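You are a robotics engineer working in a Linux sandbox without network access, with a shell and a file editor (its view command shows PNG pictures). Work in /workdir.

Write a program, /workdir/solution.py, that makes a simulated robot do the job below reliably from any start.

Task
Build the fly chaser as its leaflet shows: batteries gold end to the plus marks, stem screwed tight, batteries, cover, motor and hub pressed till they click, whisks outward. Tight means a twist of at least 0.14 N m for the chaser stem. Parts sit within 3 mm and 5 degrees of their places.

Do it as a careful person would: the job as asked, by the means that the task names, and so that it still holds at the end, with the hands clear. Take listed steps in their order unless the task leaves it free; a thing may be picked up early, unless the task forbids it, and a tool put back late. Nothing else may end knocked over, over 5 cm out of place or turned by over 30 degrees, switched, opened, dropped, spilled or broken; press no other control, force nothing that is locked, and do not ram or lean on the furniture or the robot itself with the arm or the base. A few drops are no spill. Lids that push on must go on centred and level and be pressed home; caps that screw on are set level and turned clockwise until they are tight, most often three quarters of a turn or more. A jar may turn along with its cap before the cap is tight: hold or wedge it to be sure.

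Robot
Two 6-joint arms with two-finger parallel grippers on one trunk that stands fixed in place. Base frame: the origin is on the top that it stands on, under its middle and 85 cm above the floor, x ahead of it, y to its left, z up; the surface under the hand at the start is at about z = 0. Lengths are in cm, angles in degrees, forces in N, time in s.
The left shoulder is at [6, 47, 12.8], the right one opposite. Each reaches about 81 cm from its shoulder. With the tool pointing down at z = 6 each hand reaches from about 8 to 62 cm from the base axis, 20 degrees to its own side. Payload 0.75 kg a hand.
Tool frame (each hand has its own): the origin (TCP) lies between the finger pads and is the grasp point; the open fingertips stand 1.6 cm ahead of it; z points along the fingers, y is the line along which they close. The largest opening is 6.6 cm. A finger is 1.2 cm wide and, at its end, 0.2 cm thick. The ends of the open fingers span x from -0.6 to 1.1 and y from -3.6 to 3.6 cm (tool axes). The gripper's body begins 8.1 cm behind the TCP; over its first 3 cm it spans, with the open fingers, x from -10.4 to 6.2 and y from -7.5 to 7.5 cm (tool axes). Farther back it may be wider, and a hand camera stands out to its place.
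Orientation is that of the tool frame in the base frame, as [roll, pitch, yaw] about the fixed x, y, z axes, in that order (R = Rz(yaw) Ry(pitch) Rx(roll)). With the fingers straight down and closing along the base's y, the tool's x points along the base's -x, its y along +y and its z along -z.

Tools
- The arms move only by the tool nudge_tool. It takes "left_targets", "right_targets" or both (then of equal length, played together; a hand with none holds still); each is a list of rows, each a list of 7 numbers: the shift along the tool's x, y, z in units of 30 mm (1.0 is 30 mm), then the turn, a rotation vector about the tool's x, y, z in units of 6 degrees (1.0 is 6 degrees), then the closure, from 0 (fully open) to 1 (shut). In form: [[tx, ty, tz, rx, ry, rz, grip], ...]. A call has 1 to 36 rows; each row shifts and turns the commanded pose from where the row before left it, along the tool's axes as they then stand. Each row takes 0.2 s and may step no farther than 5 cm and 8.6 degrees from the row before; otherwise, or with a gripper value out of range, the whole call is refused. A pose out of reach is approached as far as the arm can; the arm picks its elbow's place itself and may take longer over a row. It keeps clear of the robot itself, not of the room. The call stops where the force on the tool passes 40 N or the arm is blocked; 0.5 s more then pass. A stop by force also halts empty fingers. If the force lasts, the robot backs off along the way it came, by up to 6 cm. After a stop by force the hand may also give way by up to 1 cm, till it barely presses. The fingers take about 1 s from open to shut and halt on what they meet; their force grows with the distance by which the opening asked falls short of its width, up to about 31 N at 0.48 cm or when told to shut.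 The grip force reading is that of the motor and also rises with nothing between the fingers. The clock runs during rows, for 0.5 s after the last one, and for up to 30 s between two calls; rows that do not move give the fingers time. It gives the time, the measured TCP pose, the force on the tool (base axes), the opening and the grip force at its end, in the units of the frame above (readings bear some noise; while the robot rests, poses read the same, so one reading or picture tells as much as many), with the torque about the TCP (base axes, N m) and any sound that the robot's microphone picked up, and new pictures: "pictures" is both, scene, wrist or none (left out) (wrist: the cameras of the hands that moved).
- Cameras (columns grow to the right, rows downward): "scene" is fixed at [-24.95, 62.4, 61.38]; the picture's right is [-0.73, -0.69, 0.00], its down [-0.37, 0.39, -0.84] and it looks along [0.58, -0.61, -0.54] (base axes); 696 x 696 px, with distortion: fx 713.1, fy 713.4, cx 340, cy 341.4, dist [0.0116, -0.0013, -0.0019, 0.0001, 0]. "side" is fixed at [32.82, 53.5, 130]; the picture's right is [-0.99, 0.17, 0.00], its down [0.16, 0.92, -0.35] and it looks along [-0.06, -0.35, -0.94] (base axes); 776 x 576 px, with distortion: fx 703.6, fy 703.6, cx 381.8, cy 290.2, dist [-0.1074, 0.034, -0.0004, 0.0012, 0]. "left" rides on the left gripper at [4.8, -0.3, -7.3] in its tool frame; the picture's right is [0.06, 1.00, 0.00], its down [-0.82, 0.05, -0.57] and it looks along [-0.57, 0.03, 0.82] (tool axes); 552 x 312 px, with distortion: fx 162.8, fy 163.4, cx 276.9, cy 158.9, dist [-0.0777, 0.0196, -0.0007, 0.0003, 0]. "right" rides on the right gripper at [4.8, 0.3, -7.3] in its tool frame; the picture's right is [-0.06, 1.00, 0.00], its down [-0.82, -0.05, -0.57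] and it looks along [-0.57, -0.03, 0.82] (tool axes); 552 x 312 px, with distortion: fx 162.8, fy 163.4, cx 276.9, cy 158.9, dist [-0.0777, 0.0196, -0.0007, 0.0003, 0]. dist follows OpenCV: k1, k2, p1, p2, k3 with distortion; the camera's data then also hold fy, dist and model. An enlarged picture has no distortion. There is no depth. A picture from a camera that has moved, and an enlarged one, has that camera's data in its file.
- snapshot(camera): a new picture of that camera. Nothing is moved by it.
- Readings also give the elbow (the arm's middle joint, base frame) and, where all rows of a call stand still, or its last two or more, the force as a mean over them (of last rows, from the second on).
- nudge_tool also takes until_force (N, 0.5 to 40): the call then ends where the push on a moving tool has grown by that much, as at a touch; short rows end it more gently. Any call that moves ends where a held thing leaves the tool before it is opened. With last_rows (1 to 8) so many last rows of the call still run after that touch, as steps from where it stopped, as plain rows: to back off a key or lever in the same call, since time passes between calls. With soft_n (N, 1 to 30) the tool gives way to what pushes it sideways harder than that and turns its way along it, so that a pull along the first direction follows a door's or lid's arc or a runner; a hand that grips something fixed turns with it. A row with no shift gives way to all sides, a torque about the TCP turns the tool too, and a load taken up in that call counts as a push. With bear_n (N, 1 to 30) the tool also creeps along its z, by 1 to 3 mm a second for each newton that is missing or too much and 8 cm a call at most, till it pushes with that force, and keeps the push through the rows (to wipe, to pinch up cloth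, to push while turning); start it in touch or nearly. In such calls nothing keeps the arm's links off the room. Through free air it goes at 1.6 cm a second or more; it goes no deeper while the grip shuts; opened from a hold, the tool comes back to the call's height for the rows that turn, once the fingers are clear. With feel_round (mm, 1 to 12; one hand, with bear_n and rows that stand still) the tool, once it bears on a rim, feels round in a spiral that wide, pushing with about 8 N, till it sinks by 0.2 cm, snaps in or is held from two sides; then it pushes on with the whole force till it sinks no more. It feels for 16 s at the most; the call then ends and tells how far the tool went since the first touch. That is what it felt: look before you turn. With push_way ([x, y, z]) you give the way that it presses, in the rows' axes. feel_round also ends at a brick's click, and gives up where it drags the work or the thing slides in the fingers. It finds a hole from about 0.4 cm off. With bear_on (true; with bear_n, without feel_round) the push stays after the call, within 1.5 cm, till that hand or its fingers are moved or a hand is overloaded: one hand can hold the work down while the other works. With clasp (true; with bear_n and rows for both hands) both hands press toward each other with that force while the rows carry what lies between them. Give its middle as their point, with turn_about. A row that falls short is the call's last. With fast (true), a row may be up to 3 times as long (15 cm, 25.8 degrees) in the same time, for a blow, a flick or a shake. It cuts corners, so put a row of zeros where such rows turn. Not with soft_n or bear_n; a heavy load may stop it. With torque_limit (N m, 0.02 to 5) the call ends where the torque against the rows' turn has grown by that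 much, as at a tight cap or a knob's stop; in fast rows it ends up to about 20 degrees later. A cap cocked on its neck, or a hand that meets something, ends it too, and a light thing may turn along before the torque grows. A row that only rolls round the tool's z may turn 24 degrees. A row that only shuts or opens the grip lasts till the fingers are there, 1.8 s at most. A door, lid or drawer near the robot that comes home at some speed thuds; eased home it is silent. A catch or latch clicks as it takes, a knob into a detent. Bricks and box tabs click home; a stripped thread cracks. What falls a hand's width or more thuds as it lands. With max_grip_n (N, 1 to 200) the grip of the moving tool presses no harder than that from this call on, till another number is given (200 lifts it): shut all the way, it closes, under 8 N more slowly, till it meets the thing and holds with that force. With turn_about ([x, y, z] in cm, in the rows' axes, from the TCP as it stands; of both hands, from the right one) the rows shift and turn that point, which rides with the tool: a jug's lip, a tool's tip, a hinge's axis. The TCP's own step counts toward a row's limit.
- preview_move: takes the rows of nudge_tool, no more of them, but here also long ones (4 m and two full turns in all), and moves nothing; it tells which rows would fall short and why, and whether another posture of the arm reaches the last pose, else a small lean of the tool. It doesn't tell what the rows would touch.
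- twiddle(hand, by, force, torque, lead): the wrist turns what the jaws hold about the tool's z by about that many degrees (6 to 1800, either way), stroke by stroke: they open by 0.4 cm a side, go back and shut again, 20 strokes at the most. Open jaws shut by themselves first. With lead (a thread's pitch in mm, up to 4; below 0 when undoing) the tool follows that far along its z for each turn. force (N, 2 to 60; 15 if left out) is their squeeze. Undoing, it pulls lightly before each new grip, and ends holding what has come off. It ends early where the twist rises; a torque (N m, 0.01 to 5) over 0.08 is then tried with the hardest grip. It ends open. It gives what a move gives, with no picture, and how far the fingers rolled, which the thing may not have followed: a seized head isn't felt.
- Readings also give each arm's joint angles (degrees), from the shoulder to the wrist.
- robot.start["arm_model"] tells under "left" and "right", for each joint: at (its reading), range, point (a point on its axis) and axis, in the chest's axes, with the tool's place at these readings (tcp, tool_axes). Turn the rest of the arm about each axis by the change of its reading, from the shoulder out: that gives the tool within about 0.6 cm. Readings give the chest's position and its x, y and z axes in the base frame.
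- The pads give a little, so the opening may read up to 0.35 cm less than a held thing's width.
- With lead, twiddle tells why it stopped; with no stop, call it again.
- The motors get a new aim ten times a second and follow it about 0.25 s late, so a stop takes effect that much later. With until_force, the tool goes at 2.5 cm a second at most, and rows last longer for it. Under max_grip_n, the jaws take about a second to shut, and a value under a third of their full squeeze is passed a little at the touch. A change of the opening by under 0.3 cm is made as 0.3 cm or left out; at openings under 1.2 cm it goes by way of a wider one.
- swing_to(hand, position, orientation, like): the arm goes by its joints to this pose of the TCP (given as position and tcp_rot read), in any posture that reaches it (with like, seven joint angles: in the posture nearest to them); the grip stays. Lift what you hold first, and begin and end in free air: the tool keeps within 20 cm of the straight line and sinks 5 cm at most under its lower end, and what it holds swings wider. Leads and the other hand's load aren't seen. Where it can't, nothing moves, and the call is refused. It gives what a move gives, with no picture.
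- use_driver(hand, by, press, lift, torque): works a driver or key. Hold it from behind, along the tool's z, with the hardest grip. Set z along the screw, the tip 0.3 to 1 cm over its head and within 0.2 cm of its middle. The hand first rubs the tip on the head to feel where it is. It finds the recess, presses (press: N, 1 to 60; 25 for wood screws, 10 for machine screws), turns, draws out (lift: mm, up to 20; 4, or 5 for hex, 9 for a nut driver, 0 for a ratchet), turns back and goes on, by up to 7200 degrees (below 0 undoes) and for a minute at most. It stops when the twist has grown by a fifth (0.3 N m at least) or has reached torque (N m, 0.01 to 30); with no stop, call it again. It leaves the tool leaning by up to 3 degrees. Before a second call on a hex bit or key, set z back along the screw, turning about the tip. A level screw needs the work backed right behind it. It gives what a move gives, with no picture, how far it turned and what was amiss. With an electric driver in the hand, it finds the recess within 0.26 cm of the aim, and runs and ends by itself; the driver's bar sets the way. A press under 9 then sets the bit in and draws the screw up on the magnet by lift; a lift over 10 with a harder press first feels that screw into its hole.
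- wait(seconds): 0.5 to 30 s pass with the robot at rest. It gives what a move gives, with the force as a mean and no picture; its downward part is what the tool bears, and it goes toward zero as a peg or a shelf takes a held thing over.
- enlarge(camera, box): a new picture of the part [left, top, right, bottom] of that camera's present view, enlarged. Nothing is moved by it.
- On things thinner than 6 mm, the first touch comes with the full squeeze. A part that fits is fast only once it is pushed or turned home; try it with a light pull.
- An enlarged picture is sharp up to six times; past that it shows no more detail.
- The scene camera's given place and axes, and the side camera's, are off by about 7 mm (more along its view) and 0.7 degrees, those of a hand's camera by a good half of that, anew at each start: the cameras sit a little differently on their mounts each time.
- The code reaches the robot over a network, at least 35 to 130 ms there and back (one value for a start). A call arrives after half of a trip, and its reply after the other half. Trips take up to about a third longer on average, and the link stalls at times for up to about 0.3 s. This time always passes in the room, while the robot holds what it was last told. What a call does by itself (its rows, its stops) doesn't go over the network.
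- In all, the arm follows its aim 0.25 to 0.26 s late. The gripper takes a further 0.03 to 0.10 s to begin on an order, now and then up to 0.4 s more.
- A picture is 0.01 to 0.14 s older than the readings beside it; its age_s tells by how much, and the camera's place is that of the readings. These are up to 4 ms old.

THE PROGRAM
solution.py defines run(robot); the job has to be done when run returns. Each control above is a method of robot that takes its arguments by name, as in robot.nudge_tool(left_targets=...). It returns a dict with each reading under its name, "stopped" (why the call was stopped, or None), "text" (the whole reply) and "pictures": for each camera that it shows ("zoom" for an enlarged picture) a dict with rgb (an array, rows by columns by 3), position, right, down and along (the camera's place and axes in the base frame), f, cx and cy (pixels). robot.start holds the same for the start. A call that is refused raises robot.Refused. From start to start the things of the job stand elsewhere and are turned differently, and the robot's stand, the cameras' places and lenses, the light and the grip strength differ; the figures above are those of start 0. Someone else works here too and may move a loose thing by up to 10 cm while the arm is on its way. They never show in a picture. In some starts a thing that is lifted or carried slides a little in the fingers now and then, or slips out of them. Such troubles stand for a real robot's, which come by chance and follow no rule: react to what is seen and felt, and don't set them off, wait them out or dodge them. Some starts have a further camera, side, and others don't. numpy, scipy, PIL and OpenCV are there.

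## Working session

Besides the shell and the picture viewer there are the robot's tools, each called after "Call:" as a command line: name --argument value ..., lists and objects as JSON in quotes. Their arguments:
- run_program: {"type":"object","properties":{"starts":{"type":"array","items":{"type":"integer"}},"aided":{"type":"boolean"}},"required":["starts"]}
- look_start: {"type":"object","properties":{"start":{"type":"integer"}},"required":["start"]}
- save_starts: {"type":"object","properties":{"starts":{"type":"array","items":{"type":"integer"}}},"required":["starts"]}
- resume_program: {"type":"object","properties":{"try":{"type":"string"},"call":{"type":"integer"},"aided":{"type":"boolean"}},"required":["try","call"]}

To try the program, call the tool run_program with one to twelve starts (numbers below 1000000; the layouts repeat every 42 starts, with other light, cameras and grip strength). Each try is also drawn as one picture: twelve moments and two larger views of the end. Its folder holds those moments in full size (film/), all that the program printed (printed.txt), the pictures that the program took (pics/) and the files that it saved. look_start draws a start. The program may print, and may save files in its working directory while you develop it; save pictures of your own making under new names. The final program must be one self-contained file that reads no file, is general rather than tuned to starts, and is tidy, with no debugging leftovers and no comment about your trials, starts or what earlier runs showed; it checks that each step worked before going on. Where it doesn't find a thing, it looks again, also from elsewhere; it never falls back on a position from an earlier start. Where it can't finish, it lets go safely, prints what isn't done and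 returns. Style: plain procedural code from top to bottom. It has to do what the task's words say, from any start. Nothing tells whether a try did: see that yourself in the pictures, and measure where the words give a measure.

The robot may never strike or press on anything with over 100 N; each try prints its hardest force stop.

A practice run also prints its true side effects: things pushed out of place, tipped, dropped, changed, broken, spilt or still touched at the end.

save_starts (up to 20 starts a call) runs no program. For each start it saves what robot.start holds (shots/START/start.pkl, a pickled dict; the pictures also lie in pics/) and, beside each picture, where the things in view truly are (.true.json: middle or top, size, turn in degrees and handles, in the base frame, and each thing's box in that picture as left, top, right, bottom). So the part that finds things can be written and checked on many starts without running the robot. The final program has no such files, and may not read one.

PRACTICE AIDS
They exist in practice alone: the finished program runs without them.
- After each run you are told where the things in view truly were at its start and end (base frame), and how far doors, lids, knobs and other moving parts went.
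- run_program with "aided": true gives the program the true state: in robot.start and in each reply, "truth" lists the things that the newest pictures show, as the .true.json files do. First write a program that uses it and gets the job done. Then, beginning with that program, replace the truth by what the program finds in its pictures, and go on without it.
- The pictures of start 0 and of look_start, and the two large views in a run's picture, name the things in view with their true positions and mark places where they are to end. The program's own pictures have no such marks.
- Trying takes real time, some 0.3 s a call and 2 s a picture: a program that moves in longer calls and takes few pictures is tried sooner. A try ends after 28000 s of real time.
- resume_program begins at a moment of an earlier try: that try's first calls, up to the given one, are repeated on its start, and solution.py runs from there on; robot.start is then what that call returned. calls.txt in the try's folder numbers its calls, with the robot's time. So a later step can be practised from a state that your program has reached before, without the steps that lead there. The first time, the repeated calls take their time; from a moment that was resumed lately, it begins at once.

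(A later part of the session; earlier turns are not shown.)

```bash
cd /workdir; cat src/j_hold.py; cat src/i_grasp.py
```

```text
# ---------------------------------------------------------------------------
# Taking and holding parts
# ---------------------------------------------------------------------------

def holder():
    return next((hand for hand in HANDS if state[hand]['held'] is not None), None)


def free_hand(point):
    """The empty hand that is nearest to a point."""
    return min(HANDS, key=lambda hand: (state[hand]['held'] is not None, norm(SHOULDER[hand] - point)))


def chaser():
    """The base and what sits on it."""
    return [body for body in state['things'] if body['name'] == 'base' or body.get('trust')]


def put(body, T):
    """Gives a thing a new pose.  The pieces of the chaser move together, but motor and hub turn only what is on them."""
    change, slide = T @ inv(body['T']), shift(T[:3, 3] - body['T'][:3, 3])
    level = body['T'][2, 3] if body['name'] in ('motor', 'hub') else -np.inf
    for piece in chaser() if any(body is piece for piece in chaser()) else [body]:
        piece['T'] = (change if piece['T'][2, 3] >= level else slide) @ piece['T']


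def two_views(hand, body, steepness=(40, 85), most_hidden=0.35):
    """Close-ups of a part from two sides, and not along it if it is long."""
    spans, views = np.ptp(body['shape']['points'], axis=0), []
    length = body['T'][:3, spans.argmax()] if spans.max() > 2.5 * np.median(spans) else None
    grip(hand, FULL_OPENING)
    for _ in range(2):
        views.append(look_at(hand, skin_of(body), solid_things(body), views, np.add((12, 18), 0.6 * spans.max()),
                             steepness, 2.2, length, most_hidden))
    return views


def best_fit(views, body, poses, doubt, reach, stands_for=None):
    """Fits a body from where it is thought to be and from other poses, and keeps the best.  Returns how well that matches."""
    trials = [dict(body, T=T) for T in [body['T'], *poses]]
    for trial, step in product(trials, (reach, 7)):
        trial['match'] = refine(views, trial, step, doubt, stands_for)
    body.update(max(trials, key=lambda trial: merit(trial) + 0.08 * abs(trial['proof']) * (trial is trials[0])))
    return body['match']


def likeliest(found):
    return [T for _, T in sorted(found, key=lambda guess: -guess[0])[:3]]


def askew(views, shape, poses, heights):
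    """The likeliest of these poses, each of which may lie a little aside and at these heights."""
    return likeliest(search(views, shape, poses, np.vstack([disc_of(1.5, 0.3) + z * Z for z in heights]), 0.2))


def fit_lying(views, body):
    """A copy of a part that is fitted to close-ups, or None if it does not show.

    It may lie level, be cocked in its seat or be propped up on something.  Only its handle tells which way up the
    cover is, and without it any white card looks much like it."""
    name, part = body['name'], dict(body)
    lying = find_near(views, name, middle_of(body), 2.0, PARTS[name]['rests'], body)
    poses = [lying['T']] if lying else []
    if body.get('trust'):
        cocked = [body['T'] @ turn(by) for by in product((-10, 0, 10), range(-24, 25, 8), (-10, 0, 10))]
        poses += askew(views, body['shape'], cocked, (-0.5, 0, 0.5, 1))
    if best_fit(views, part, poses, (0.5, 5), 14, body) < 0.65 and not body.get('trust'):
        middle = shift(middle_of(part))
        tipped = [middle @ turn(by) @ inv(middle) @ part['T'] for by in product(*[range(-24, 25, 12)] * 2, [0])]
        best_fit(views, part, askew(views, body['shape'], tipped, np.arange(-2, 2.1, 0.5)), (0.5, 5), 14, body)
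    if name == 'cover' and not body.get('trust'):
        flipped = dict(part, T=part['T'] @ shift(2.31 * Z) @ turn(180 * X))
        best_fit(views, flipped, [], (0.5, 5), 14, body)
        part = max(part, flipped, key=lambda trial: merit(trial) * (1 + 0.02 * trial['T'][2, 2]))
    note('lying', part['match'])  # debug
    return part if part['match'] > (0.4 if name != 'cover' else 0.45 if part['T'][2, 2] > 0.5 else 0.55) else None


def inspect(body, target):
    """Looks at a part closely and finds its pose afresh, and those of its neighbours, the target's last.  False if it is not there.

    What carries a part high up is right under it, even if it does not show."""
    hand, board = free_hand(middle_of(body)), named('board')[0]
    park(OTHER[hand])
    views = two_views(hand, body)
    part = fit_lying(views, body)
    if part is None:
        return False
    note(vs(part))  # debug
    skin, slide = carried(part['T'], part['shape']['skin']), shift(*(part['T'] - body['T'])[:2, 3], 0)
    body['T'] = part['T']
    for other in things_but(body, *chaser()) + [target]:
        trial, poses = dict(other), [slide @ other['T']] if body.get('trust') and other is target else []
        if other['name'] in (*PARTS, 'board') and clearance(skin, [other]).min() < 3:
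            poses += askew(views, other['shape'], poses, (0,)) if other['name'] == 'base' else []
            if best_fit(views, trial, poses, (0.25, 0.02 if other is board else 1), 12, other) > 0.45 and trial['seen'] > 50:
                note('  by', other['name'], trial['match'], gap(other['T'], trial['T']))  # debug
                put(other, trial['T'])
            elif poses and other['name'] != 'base':
                put(other, poses[0])
    body['T'] = part['T']
    lowest = min(corners_of(body), key=lambda corner: corner[2])
    level = min(board['T'][2, 3], lowest[2] - BOARD_Z * lies_over('board', lowest, 0.5))
    board['T'][2, 3] = named('table')[0]['T'][2, 3] = np.clip(level, -0.5, 0.5)
    return True


def fit_held(hand, views, leeway, pivots, wary):
    """Finds how a part sits in the fingers; it may have slid between them or pivoted about their tips.

    A round part is taken not to have spun.  False if it does not show; where the part seems to have moved far,
    it has to match better by a wary amount."""
    body, T = state[hand]['held'], tool(hand)
    part, pinch = dict(body), T @ shift(0.2, 0, 1.2)
    poses = [pinch @ turn(pivot * Y) @ inv(pinch) @ body['T'] for pivot in range(-pivots, pivots + 1, 5)]
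    poses = likeliest(search(views, body['shape'], poses, disc_of(2.0, 0.2, (T[:3, 0], T[:3, 2])), 0.15 + leeway / 2))
    match = best_fit(views, part, poses, (np.add((0.2, 0, 0.2), leeway), (3, 5, 3), T[:3, :3]), 20, body)
    spin = body['shape']['spin']
    part['T'] = part['T'] @ turn(spin * (rotvec(inv(part['T']) @ body['T']) @ spin))
    note('held', match, gap(inv(T) @ body['T'], inv(T) @ part['T']))  # debug
    shows = match > 0.32 + wary * ramp(norm(skin_of(part) - skin_of(body)).max(), 0.5, 2)
    if shows:
        body.update(T=part['T'], in_hand=inv(T) @ part['T'])
    return shows


def measure_from_aside(hand):
    """Finds how a part sits in the fingers with the camera of the other hand."""
    body = state[hand]['held']
    if not fit_held(hand, two_views(OTHER[hand], body, (-20, 85), 0.6), 0.4, 90, 0.08):
        raise Trouble(f"the {body['name']} does not show in the fingers")


def measure_held(hand):
    """Finds how a part sits in the fingers, with the hand's own camera if that shows it."""
    skin = skin_of(state[hand]['held'])
    near = norm(skin - tool(hand)[:3, 3]) < 6
    if not fit_held(hand, [close_up(hand, points, 1.5) for points in ([skin] if near.all() else [skin[near], skin])], 0.1, 40, 0.3):
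        measure_from_aside(hand)
        park(OTHER[hand])


def clear_posture(hand, T, away, near=None):
    """The posture with most room about it that the tool comes to from a pose by a straight and free way."""
    joints, fars = joints_for(hand, T, near), np.arange(2, 13)
    postures = joints_for(hand, np.array([shift(far * away) @ T for far in fars]), joints)
    postures = postures[np.cumprod((joint_room(postures) > 1) & (abs(postures - joints).max(1) < 60)) > 0]
    if not len(postures):
        raise NoWay('the place is out of reach')
    bodies = obstacles(hand)
    for balls, least in ((HAND_BALLS, 0.8), (tool_balls(hand)[FINGERS:], 0.3)):
        room = room_at(hand, postures, bodies, balls)
        postures = postures[np.cumprod((room > least) | (np.diff(room, prepend=room[0]) > -0.05)) > 0]
    room, fars = room_at(hand, postures, bodies), fars[:len(postures)]
    return postures[np.argmax(np.minimum(room, 2.2) - 0.03 * fars - 0.4 * np.maximum(BACK_OFF - fars, 0))]


def approach(hand, T, away):
    """Travels to where the tool can glide to a pose against a way."""
    travel(hand, clear_posture(hand, T, away))


def withdraw(hand, away):
    """Glides along a way till the arm has room about it."""
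    with suppress(NoWay):
        glide(hand, tool_at(hand, clear_posture(hand, tool(hand), away, posture(hand))), 1.0)


def reach_for(body, plan):
    """Brings a hand to a grasp, having checked on the way in that the part is where it was seen.  Returns the pose aimed at."""
    hand, T = plan['hand'], body['T'] @ plan['reach']
    state['tried'].append(T)
    grip(hand, plan['open'])
    approach(hand, T, -T[:3, 2])
    glide(hand, T @ shift(-3.2 * Z))
    skin, check = skin_of(body), dict(body)
    view = close_up(hand, skin[norm(skin - T[:3, 3]) < 7], 1.2)
    for reach in (24, 8):
        match = refine([view], check, reach, (0.2, 1.5), body)
    note('hover', match, check['seen'], gap(body['T'], check['T']))  # debug
    change, sight = gap(T, check['T'] @ plan['reach']), unit((T - view['T'])[:3, 3])
    change[:3] += sight * (np.clip(change[:3] @ sight, -0.3, 0.3) - change[:3] @ sight)
    change[3:] /= max(norm(change[3:]) / 2.5, 1)
    if match < 0.34 or norm(change[:3]) > 0.8:
        raise Trouble(f"the {body['name']} is not where it was seen")
    T = moved(T, change)
    settle(hand, T @ shift(-1.8 * Z))
    if creep(hand, T, 1.5 * Z, T[:3, 2], 0.12, 2.2, 4) > 0.4:
        raise Trouble(f"the fingers do not get at the {body['name']}")
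    return T


def take(body, plan):
    hand, T = plan['hand'], reach_for(body, plan)
    in_hand = shift(gap(np.eye(4), inv(tool(hand)) @ T)[:3] * [1, 0, 1]) @ inv(plan['grasp'])
    grip(hand, 0)
    note('shut', opening(hand), state['reading'][hand + '_grip_force'])  # debug
    if not 0.96 * plan['width'] - 0.33 < opening(hand) < plan['width'] + 0.3:
        grip(hand, plan['open'])
        raise Trouble(f"the fingers missed the {body['name']}")
    state['tried'].pop()
    state[OTHER[hand]]['held'], state[hand]['held'], state['clicks'] = None, body, 0
    body.update(T=tool(hand) @ in_hand, in_hand=in_hand, width=plan['width'], seats=plan['seats'], tries=0)


def let_go(hand, spare=0.9):
    """Opens the fingers a little and draws them back."""
    state[hand]['held'] = None
    grip(hand, opening(hand) + spare)
    withdraw(hand, -tool(hand)[:3, 2])


def way_up(hand):
    """Straight up, unless a slant keeps the gripper's body from rubbing along something, or the fingers along an appliance."""
    ways = unit([(x, y, 1.5) for x, y in product((0, -1, 1), repeat=2)] + [-tool(hand)[:3, 2]])
    balls = carried(np.array([[shift(far * way) @ tool(hand) for far in (1, 2, 4, 7)] for way in ways]), hand_balls(opening(hand)))
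    room = np.minimum(clearance(balls[:, :, FINGERS:], obstacles(hand), 1).min(2), clearance(balls, named('scale') + named('printer'), 1).min(2))
    return ways[np.argmax(room.mean(1) + 2 * ways[:, 2])]


def pick_up(body, goals):
    plan = choose_pick(body, goals)
    if np.isinf(plan['cost']):
        raise NoWay(f"no grasp brings the {body['name']} to its place")
    note('plan', plan['hand'], plan['way'], plan['cost'], plan['grasp'][:3, 3], (body['T'] @ plan['reach'])[:3, 2], plan['width'], plan['open'] - plan['width'], 'lean' * (not np.allclose(plan['grasp'], plan['reach'])))  # debug
    park(OTHER[plan['hand']])
    take(body, plan)
    withdraw(plan['hand'], way_up(plan['hand']))


def hand_over(giver, meeting):
    """The other hand looks at the held part and takes it, and the giver draws back."""
    taker, body = OTHER[giver], state[giver]['held']
    note('meet', meeting['cost'], meeting['grasp'][:3, 3], meeting['grasp'][:3, 2])  # debug
    park(taker)
    travel(giver, meeting['posture'])
    planned = body['in_hand'] @ meeting['grasp']
    for measure in (measure_held, measure_from_aside):
        measure(giver)
        change = gap(planned, body['in_hand'] @ meeting['grasp'])
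        T, bodies = (body['T'] @ meeting['grasp'])[None], things_but(body) + [arm_body(giver)]
        far = norm(change[:3]) > 0.6 or norm(change[3:]) > 6
        if far and np.isinf(work_costs(taker, T, -T[:, :3, 2], meeting['open'], bodies, 0.3)[0]):
            raise Trouble(f"the {body['name']} has slid in the fingers")
    take(body, meeting)
    let_go(giver, 1.3)
    park(giver)


def hold_of(hand):
    body = state[hand]['held']
    return dict(hand=hand, grasp=inv(body['in_hand']), width=body['width'], seats=body['seats'])


def lay_down(hand, place=None):
    """Lays the held part on a place, or on any free one."""
    body = state[hand]['held']
    if place is None:
        place = cheapest(lay_places(hold_of(hand), body)).get('place')
    if place is None:
        raise NoWay(f"there is no place to lay the {body['name']} down")
    note('lay', place[:3, 3], place[:3, 2])  # debug
    park(OTHER[hand])
    approach(hand, place @ inv(body['in_hand']), Z)
    try:
        measure_held(hand)
    except Trouble:
        if holder() is None:
            raise
    T = place @ inv(body['in_hand'])
    settle(hand, shift(1.2 * Z) @ T)
    creep(hand, shift(-0.3 * Z) @ T, 1.5 * Z, -Z, 1, 1.0, 2)
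    let_go(hand)


# ---------------------------------------------------------------------------
# Choosing grasps
# ---------------------------------------------------------------------------

FINGERTIP = np.array([0.42, 0, 1.51])


def grasps(points, toward, closing, width, beyond, tilts=(0,), cost=0.0, seats=False, aside=0.2):
    """A family of grasps about points of a part: the fingers come toward them, leaning by the tilts about the line
    that they close along, and their tips reach beyond them, or less far at a cost."""
    poses, costs = [], []
    for (k, point), tilt, less, side in product(enumerate(points), tilts, (0, 0.3, 0.55), BOTH):
        z, slant = rot(tilt * closing) @ toward, np.radians(abs(tilt))
        R = frames(np.cross(side * closing, z), z)
        depth = (beyond - less - 0.6 * np.sin(slant)) / np.cos(slant)
        if depth > 0.1 and beyond - less > 0.22:
            poses.append(pose(R, point) @ shift(-aside, 0, min(depth, beyond + 0.2) - 1.58))
            costs.append(cost + 1.5 * k + 4 * less + 10 * (beyond - less < 0.3) + abs(tilt) / 10)
    return dict(poses=np.array(poses), costs=np.array(costs), width=width, seats=seats)


def presses(top, closing, span, cost=0.0):
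    """A family of ways to set both fingertips, so far apart, on the top of a part: flat, or with the corner that leads."""
    poses, costs = [], []
    for tilt, side in product(ALL_TILTS[:7], BOTH):
        tip = FINGERTIP + np.sign(tilt) * np.array([0.51, 0, -0.04])
        poses.append(pose(frames(np.cross(side * closing, -Z), -Z), (top + 0.1) * Z) @ turn(-(tilt + 4.4) * Y) @ shift(-tip))
< truncated lines 305-318 >
..., 3),
             grasps([(0, 0, 0.25)], -Z, X, 5.0, 0.45, (0,), 5)] + [
        grasps([(1.8 * k, 0, 0)], -k * X, Y, 1.44, 0.7, SOME_TILTS, 5) for k in BOTH],
    cover=[grasps([(0, 0, 3.3)], -Z, Y, 1.32, 0.75, SOME_TILTS + (36, -36), seats=True),
           grasps([(0, 0, 3.3)], -Z, X, 4.02, 0.75, SOME_TILTS, 5, seats=True)] + [
        grasps([(0, 3.27 * k, 0.8)], Z, Y, 0.2, 0.8, ALL_TILTS, 5) for k in BOTH] + [
        grasps([(1.3 * k, 0, 3.3)], -k * X, Y, 1.32, 0.7, (0,), 5) for k in BOTH],
    stem=[grasps([(0, 0, 10)], -Z, Y, 2.18, 1.2, SOME_TILTS, seats=True),
          grasps([(0, 0, 8.5), (0, 0, 6), (0, 0, 4)], -X, Y, 2.18, 1.0, ALL_TILTS, 1, seats=True)],
    motor=[grasps([(0, 0, 2.6)], -Z, Y, 3.4, 1.2, SOME_TILTS, seats=True),
           grasps([(0, 0, 2.3), (0, 0, 1.2)], -X, Y, 3.4, 1.0, ALL_TILTS, 1, seats=True)],
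    hub=[grasps([(0, 0, 0.85)], -Z, Y, 1.79, 0.65, SOME_TILTS + (36, -36), seats=True),
         grasps([(2.1, 0, 0.85)], -Z, Y, 1.44, 0.65, ALL_TILTS, 4, seats=True),
         grasps([(0, 0, 0.85)], -Z, X, 5.4, 0.65, SOME_TILTS, 6, seats=True),
         grasps([(2.1, 0, 0.8)], Z, Y, 1.44, 0.6, SOME_TILTS, 3)] + [
        grasps([(2.1, 0, 0.8)], k * Y, Z, 1.59, 0.6, SOME_TILTS, 3) for k in BOTH] + [
        grasps([(2.1, 0, 0.8)], -X, closing, 1.5, 0.6, SOME_TILTS, 4) for closing in (Y, Z)],
    whisk=[grasps([(0, 0, 0.85)], -Z, Y, 1.4, 0.65, SOME_TILTS + (36, -36), seats=True)] + [
        grasps([(3.5, 0, 1), (5, 0, 1), (7, 0, 1)], k * Y, Z, 0.18, 0.7, SOME_TILTS, 3) for k in BOTH] + [
        grasps([(9, 0, 1), (11, 0, 1), (12.6, 0, 1)], k * Y, Z, 0.18, 0.9, ALL_TILTS, 10) for k in BOTH] + [
        grasps([(3, 0, 1), (4.5, 0, 1)], k * Z, Y, 1.6, 0.7, ALL_TILTS[:7], 12) for k in BOTH] + [
        grasps([(0, 0, -0.88)], Z, closing, 0.8, 0.5, SOME_TILTS, 3) for closing in (X, Y)]).items()}
ROUND = np.arange(0, 360, 12)
ALIKE = dict(battery=hinge(0, ROUND), cover=hinge(2, [0, 180]), stem=hinge(2, ROUND),
             motor=hinge(2, ROUND), hub=hinge(2, [0, 180]), whisk=hinge(2, [0]))
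SPARE = (1.8, 0.8)
BACK_OFF = 5.0
NONE = dict(cost=np.inf)
WAYS = {'direct': dict(cost=0, tries=200), 'handover': dict(cost=12, tries=10), 'relay': dict(cost=20, tries=3),
        'two handovers': dict(cost=28, tries=4)}


def comfort(postures):
    """A cost for postures near the joints' stops, with the elbow or the wrist straight, or the wrist much twisted."""
    cost = np.maximum(18 - joint_room(postures), 0) / 4 + np.maximum(35 - abs(postures[..., 4]), 0) / 8
    cost += np.maximum(abs(postures[..., 3]) - 50, 0) / 25 + np.maximum(postures[..., 2] - 125, 0) / 5 + np.maximum(40 - postures[..., 2], 0) / 2
    return np.where((joint_room(postures) > 2.5) & (abs(postures[..., 4]) > 12), cost, np.inf)


def work_costs(hand, poses, away, width, bodies, near=0.05, needed=BACK_OFF):
    """The cost of bringing the tool to each of these poses, with the fingers so far open, by a way that is free for so many cm.

    The fingers should keep more than a least clearance, above all at their sides."""
    postures = joints_for(hand, poses)
    cost, balls = comfort(postures), hand_balls(width)
    for far, least in ((0, near - 0.25), (BACK_OFF / 2, near - 0.15), (BACK_OFF, 0.4), (1.7 * BACK_OFF, 0.4)):
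        ok, barred = np.flatnonzero(np.isfinite(cost)), np.inf if far <= needed else 3.0
        back = poses[ok]
        back[:, :3, 3] += far * np.broadcast_to(away, (len(poses), 3))[ok]
        joints = joints_for(hand, back, postures[ok])
        strain = np.where(abs(joints - postures[ok]).max(1) < 35, comfort(joints) / 4, np.inf)
        cost[ok] += np.minimum(strain, barred)
        joints, ok = joints[np.isfinite(strain)], ok[np.isfinite(strain)]
        if len(ok):
            arm = arm_balls(hand, joints, balls)
            room = clearance(arm, bodies)
            fingers, rest = room[:, :FINGERS].min(1), room[:, FINGERS:].min(1)
            cost[ok] += np.where((fingers > least) & (rest > 0.6), np.maximum(2.5 - rest, 0), barred)
            if far == 0:
                beside = clearance(arm[:, :FINGERS] + [0, 0, 0.25, 0.25], bodies, 1).min(1)
                cost[ok] += 6 * np.maximum(0.25 - fingers, 0) + 100 * np.maximum(near - fingers, 0)
                cost[ok] += 40 * np.maximum(near - beside, 0) * (near > 0)
    return cost


def closing_costs(poses, wide, width, bodies):
    """A cost for things that the fingers would meet as they close from one opening to another."""
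    rooms = [clearance(carried(poses, hand_balls(w)[:FINGERS]), bodies, 0).min(1) for w in np.linspace(wide, width + 0.1, 5)]
    return 200 * (rooms[0] - np.min(rooms, 0))


def pick_costs(hand, body, poses, width):
    """For each of these poses of the tool, the cost of taking a part of this width there, and how far to open for it."""
    costs, widths, bodies = np.full(len(poses), np.inf), np.zeros(len(poses)), things_but(body)
    tried = np.flatnonzero((poses[:, 2, 2] < -0.35) & (abs(poses[:, 2, 1]) < 0.5))
    for extra, wide in enumerate(np.minimum(np.add(width, SPARE), FULL_OPENING)):
        cost = 3 * extra + work_costs(hand, poses[tried], -poses[tried, :3, 2], wide, bodies)
        cost[np.isfinite(cost)] += closing_costs(poses[tried[np.isfinite(cost)]], wide, width, bodies)
        better = cost < costs[tried]
        costs[tried[better]], widths[tried[better]] = cost[better], wide
        tried = tried[cost > 8]
    ok = np.flatnonzero(np.isfinite(costs))
    costs[ok] += work_costs(hand, poses[ok], Z, width, bodies, -np.inf, BACK_OFF / 2) / 3
    for T in state['tried']:
        costs += ramp(norm(poses[:, :3, 3] - T[:3, 3]), 2.5, 1) * (4 + 8 * ramp(angle(poses[:, :3, 2], T[:3, 2]), 30, 8))
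    return costs + 10 * abs(poses[:, 2, 1]) + state['random'].uniform(0, state['doubt'], len(poses)), widths


def picks(hand, body, family, leans=(0,)):
    """The ways of taking a lying part with the grasps of a family; where the hand leans aside, the part tips as it is gripped."""
    holds = (ALIKE[body['name']][:, None] @ family['poses']).reshape(-1, 4, 4)
    reaches = (holds @ shift(Z) @ hinge(0, leans)[:, None] @ shift(-Z)).reshape(-1, 4, 4)
    costs, widths = pick_costs(hand, body, body['T'] @ reaches, family['width'])
    costs += np.repeat(np.abs(leans), len(holds)) * 0.7
    count = len(family['costs'])
    best = costs.reshape(-1, count).argmin(0) * count + np.arange(count)
    return [dict(hand=hand, cost=costs[k] + cost, grasp=holds[k % len(holds)], reach=reaches[k], open=widths[k],
                 width=family['width'], seats=family['seats']) for k, cost in zip(best, family['costs']) if np.isfinite(costs[k])]


def seat_costs(hand, body, goals, grasps, width):
    """The costs of setting a part down, for each goal and grasp, and those goals; they include the poses that look alike."""
    goals = (np.array(goals)[:, None] @ ALIKE[body['name']]).reshape(-1, 4, 4)
    flat = (goals[:, None] @ grasps).reshape(-1, 4, 4)
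    costs = np.full(len(flat), np.inf)
    level = np.flatnonzero((abs(flat[:, 2, 1]) < 0.25) & (flat[:, 2, 2] < 0.1))
    costs[level] = 20 * abs(flat[level, 2, 1]) + 4 * (1 + flat[level, 2, 2]) + state['random'].uniform(0, state['doubt'], len(level))
    for away in (Z + 0 * flat[:, :3, 2], -flat[:, :3, 2]):
        costs[level] += work_costs(hand, flat[level], away[level], width + 0.5, things_but(body), -0.12) / 2
        level = level[np.isfinite(costs[level])]
    costs[level] += abs(joints_for(hand, flat[level])[:, 5]) / 120
    return costs.reshape(len(goals), -1), goals


def offers(hand, body, goals):
    """The grasps that a hand may take a part over with: those that set it at a goal or, without goals, all."""
    found = []
    for family in GRASPS[body['name']]:
        if family['seats'] or goals is None:
            costs = family['costs'] + (seat_costs(hand, body, goals, family['poses'], family['width'])[0].min(0) if goals else 0)
            found += [dict(hand=hand, cost=cost, grasp=alike @ grasp, open=min(family['width'] + SPARE[0], FULL_OPENING),
                           width=family['width'], seats=family['seats'])
                      for grasp, cost in zip(family['poses'], costs) if np.isfinite(cost) for alike in ALIKE[body['name']]]
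    return found


def beside(hold, takes):
    """The best of the takes that leave room for the hand that holds the part."""
    takes = [take for take in takes if take['grasp'][:3, 2] @ hold['grasp'][:3, 2] < 0.52]
    takes = sorted(takes, key=lambda take: take['cost'] + state['random'].uniform(0, 4))[:250]
    giving = [dict(balls=carried(hold['grasp'] @ shift(-back * Z), hand_balls(hold['width'] + spare))) for back, spare in ((0, 0), (1.5, 1))]
    rooms = (clearance(carried(take['grasp'], hand_balls(take['open'])), giving, 1).min() for take in takes)
    return [dict(take, cost=take['cost'] + 12 * max(0.6 - room, 0)) for take, room in zip(takes, rooms) if room > 0.15]


def meetings(hold, body, takes):
    """Yields the ways for the other hand to take a part from this hold, the best first; each tells the giver's posture.

    The part is held out so that its weight does not swing it about the fingertips."""
    giver, taker, random = hold['hand'], OTHER[hold['hand']], state['random']
    if not takes:
        return
    places = np.zeros((4000, 4, 4)) + np.eye(4)
    places[:, :3, :3] = Rotation.random(len(places), random_state=random).as_matrix()
    places[:, :3, 3] = random.uniform((18, -22, 9), (38, 22, 28), (len(places), 3))
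    postures = joints_for(giver, places @ hold['grasp'])
    swinging = places[:, 2, :3] @ np.cross(apply(inv(body['T']), middle_of(body)) - hold['grasp'][:3, 3], hold['grasp'][:3, 1])
    costs = comfort(postures) + abs(places[:, 1, 3]) / 20 + (places[:, 2, 3] - 9) / 5 + np.maximum(abs(swinging) - 2, 0)
    keep = np.flatnonzero(costs < 7)[:500]
    skin = carried(inv(hold['grasp']), body['shape']['skin'])
    keep = keep[room_at(giver, postures[keep], things_but(body), np.vstack([hand_balls(hold['width']), skin])) > 3.5]
    poses = places[keep, None] @ np.array([take['grasp'] for take in takes])
    costs = costs[keep, None] + comfort(joints_for(taker, poses)) + [take['cost'] for take in takes] + 2 * poses[..., 2, 2]
    for k in np.argsort(costs, axis=None)[:80]:
        i, j = divmod(k, len(takes))
        T, own, joints = poses[i, j][None], (places[keep[i]] @ hold['grasp'])[None], postures[keep[i]]
        bodies = things_but(body) + [dict(balls=arm_balls(giver, joints, hand_balls(hold['width'])))]
        cost = costs[i, j] + work_costs(taker, T, -T[:, :3, 2], takes[j]['open'], bodies)[0]
        if np.isfinite(cost):
            bodies[-1] = dict(balls=arm_balls(taker, joints_for(taker, T[0]), hand_balls(takes[j]['width'])))
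            if np.isfinite(work_costs(giver, own, -own[:, :3, 2], hold['width'] + 1, bodies)[0]):
                yield dict(takes[j], reach=takes[j]['grasp'], cost=cost, posture=joints)


def lay_places(hold, body):
    """Free places on the board where a hand can lay a part from this hold, each with its cost, the best first."""
    name, board = body['name'], named('board')
    rests = [rest for rest, _ in PARTS[name]['rests'] if name != 'battery' or rest == UPRIGHT]
    goals = np.array([resting(name, rest, yaw, apply(board[0]['T'], (x, y, 0))) for rest in rests
                      for yaw, x, y in state['random'].uniform((0, -8, -27), (360, 8, 27), (120, 3))])
    skins = carried(shift(0.5 * Z) @ goals, body['shape']['skin'])
    goals = goals[(clearance(skins, solid_things(body)).min(1) > 3) & (clearance(skins, board).min(1) > 0)
                  & lies_over('board', skins[..., :3], 1).all(1)]
    if not len(goals):
        return []
    costs, goals = seat_costs(hold['hand'], body, shift(0.2 * Z) @ goals, hold['grasp'][None], hold['width'])
    costs, goals = costs.reshape(-1, len(ALIKE[name])), goals.reshape(-1, len(ALIKE[name]), 4, 4)
    places = [dict(cost=row.min(), place=alike[row.argmin()]) for row, alike in zip(costs, goals) if np.isfinite(row.min())]
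    return sorted(places, key=lambda place: place['cost'])


def way_on(hold, body, goals, way):
    """The first step, with the cost of all, for getting a held part to one of the goals in this way."""
    hand, other = hold['hand'], OTHER[hold['hand']]
    if way == 'direct' and hold['seats']:
        return dict(cost=seat_costs(hand, body, goals, hold['grasp'][None], hold['width'])[0].min())
    if way == 'handover':
        return next(meetings(hold, body, beside(hold, offers(other, body, goals))), NONE)
    if way == 'two handovers':
        finals = offers(hand, body, goals)
        takes = list(islice((take for take in beside(hold, offers(other, body, None)) if beside(take, finals)), 25)) if finals else []
        for meeting in islice(meetings(hold, body, takes), 0, 30, 5):
            last = next(meetings(meeting, body, beside(meeting, finals)), None)
            if last is not None:
                return dict(meeting, cost=meeting['cost'] + last['cost'] / 2)
    if way == 'relay':
        finishers, others = [hand for hand in HANDS if offers(hand, body, goals)], state['things']
        places = sorted(lay_places(hold, body), key=lambda lay: lay['cost'] + min(
            [norm(lay['place'][:3, 3] - SHOULDER[finisher]) / 3 for finisher in finishers], default=0))[:6]
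        try:
            state['things'] = things_but(body)
            return cheapest(dict(lay, cost=lay['cost'] + choose_pick(dict(body, T=lay['place']), goals, ['direct'])['cost'])
                            for lay in places)
        finally:
            state['things'] = others
    return NONE


def cheapest(plans):
    return min(plans, key=lambda plan: plan['cost'], default=NONE)


def choose_pick(body, goals, ways=tuple(WAYS)):
    """The best way to take a lying part so that it can be brought to one of the goals."""
    finishers, best = [hand for hand in HANDS if offers(hand, body, goals)], NONE
    for leans in [(0,)] + [(-24, -12, 12, 24)] * (len(ALIKE[body['name']]) < 3 and len(ways) > 1):
        if best['cost'] < 30:
            break
        kinds = [sorted(picks(hand, body, family, leans), key=lambda hold: hold['cost']) for hand in HANDS
                 for family in GRASPS[body['name']] if len(ways) > 1 or (family['seats'] and hand in finishers)]
        ranked = sorted(((hold['cost'] + 2 * rank, hold) for kind in kinds for rank, hold in enumerate(kind)), key=lambda entry: entry[0])
        for way in ways:
            holds = [hold for _, hold in ranked if way == 'relay' or (OTHER[hold['hand']] if way == 'handover' else hold['hand']) in finishers]
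            for hold in holds[:WAYS[way]['tries']]:
                if hold['cost'] + WAYS[way]['cost'] + 3 * (way != 'direct') < best['cost']:
                    best = cheapest([best, dict(hold, way=way, cost=hold['cost'] + WAYS[way]['cost'] + way_on(hold, body, goals, way)['cost'])])
    return best
```

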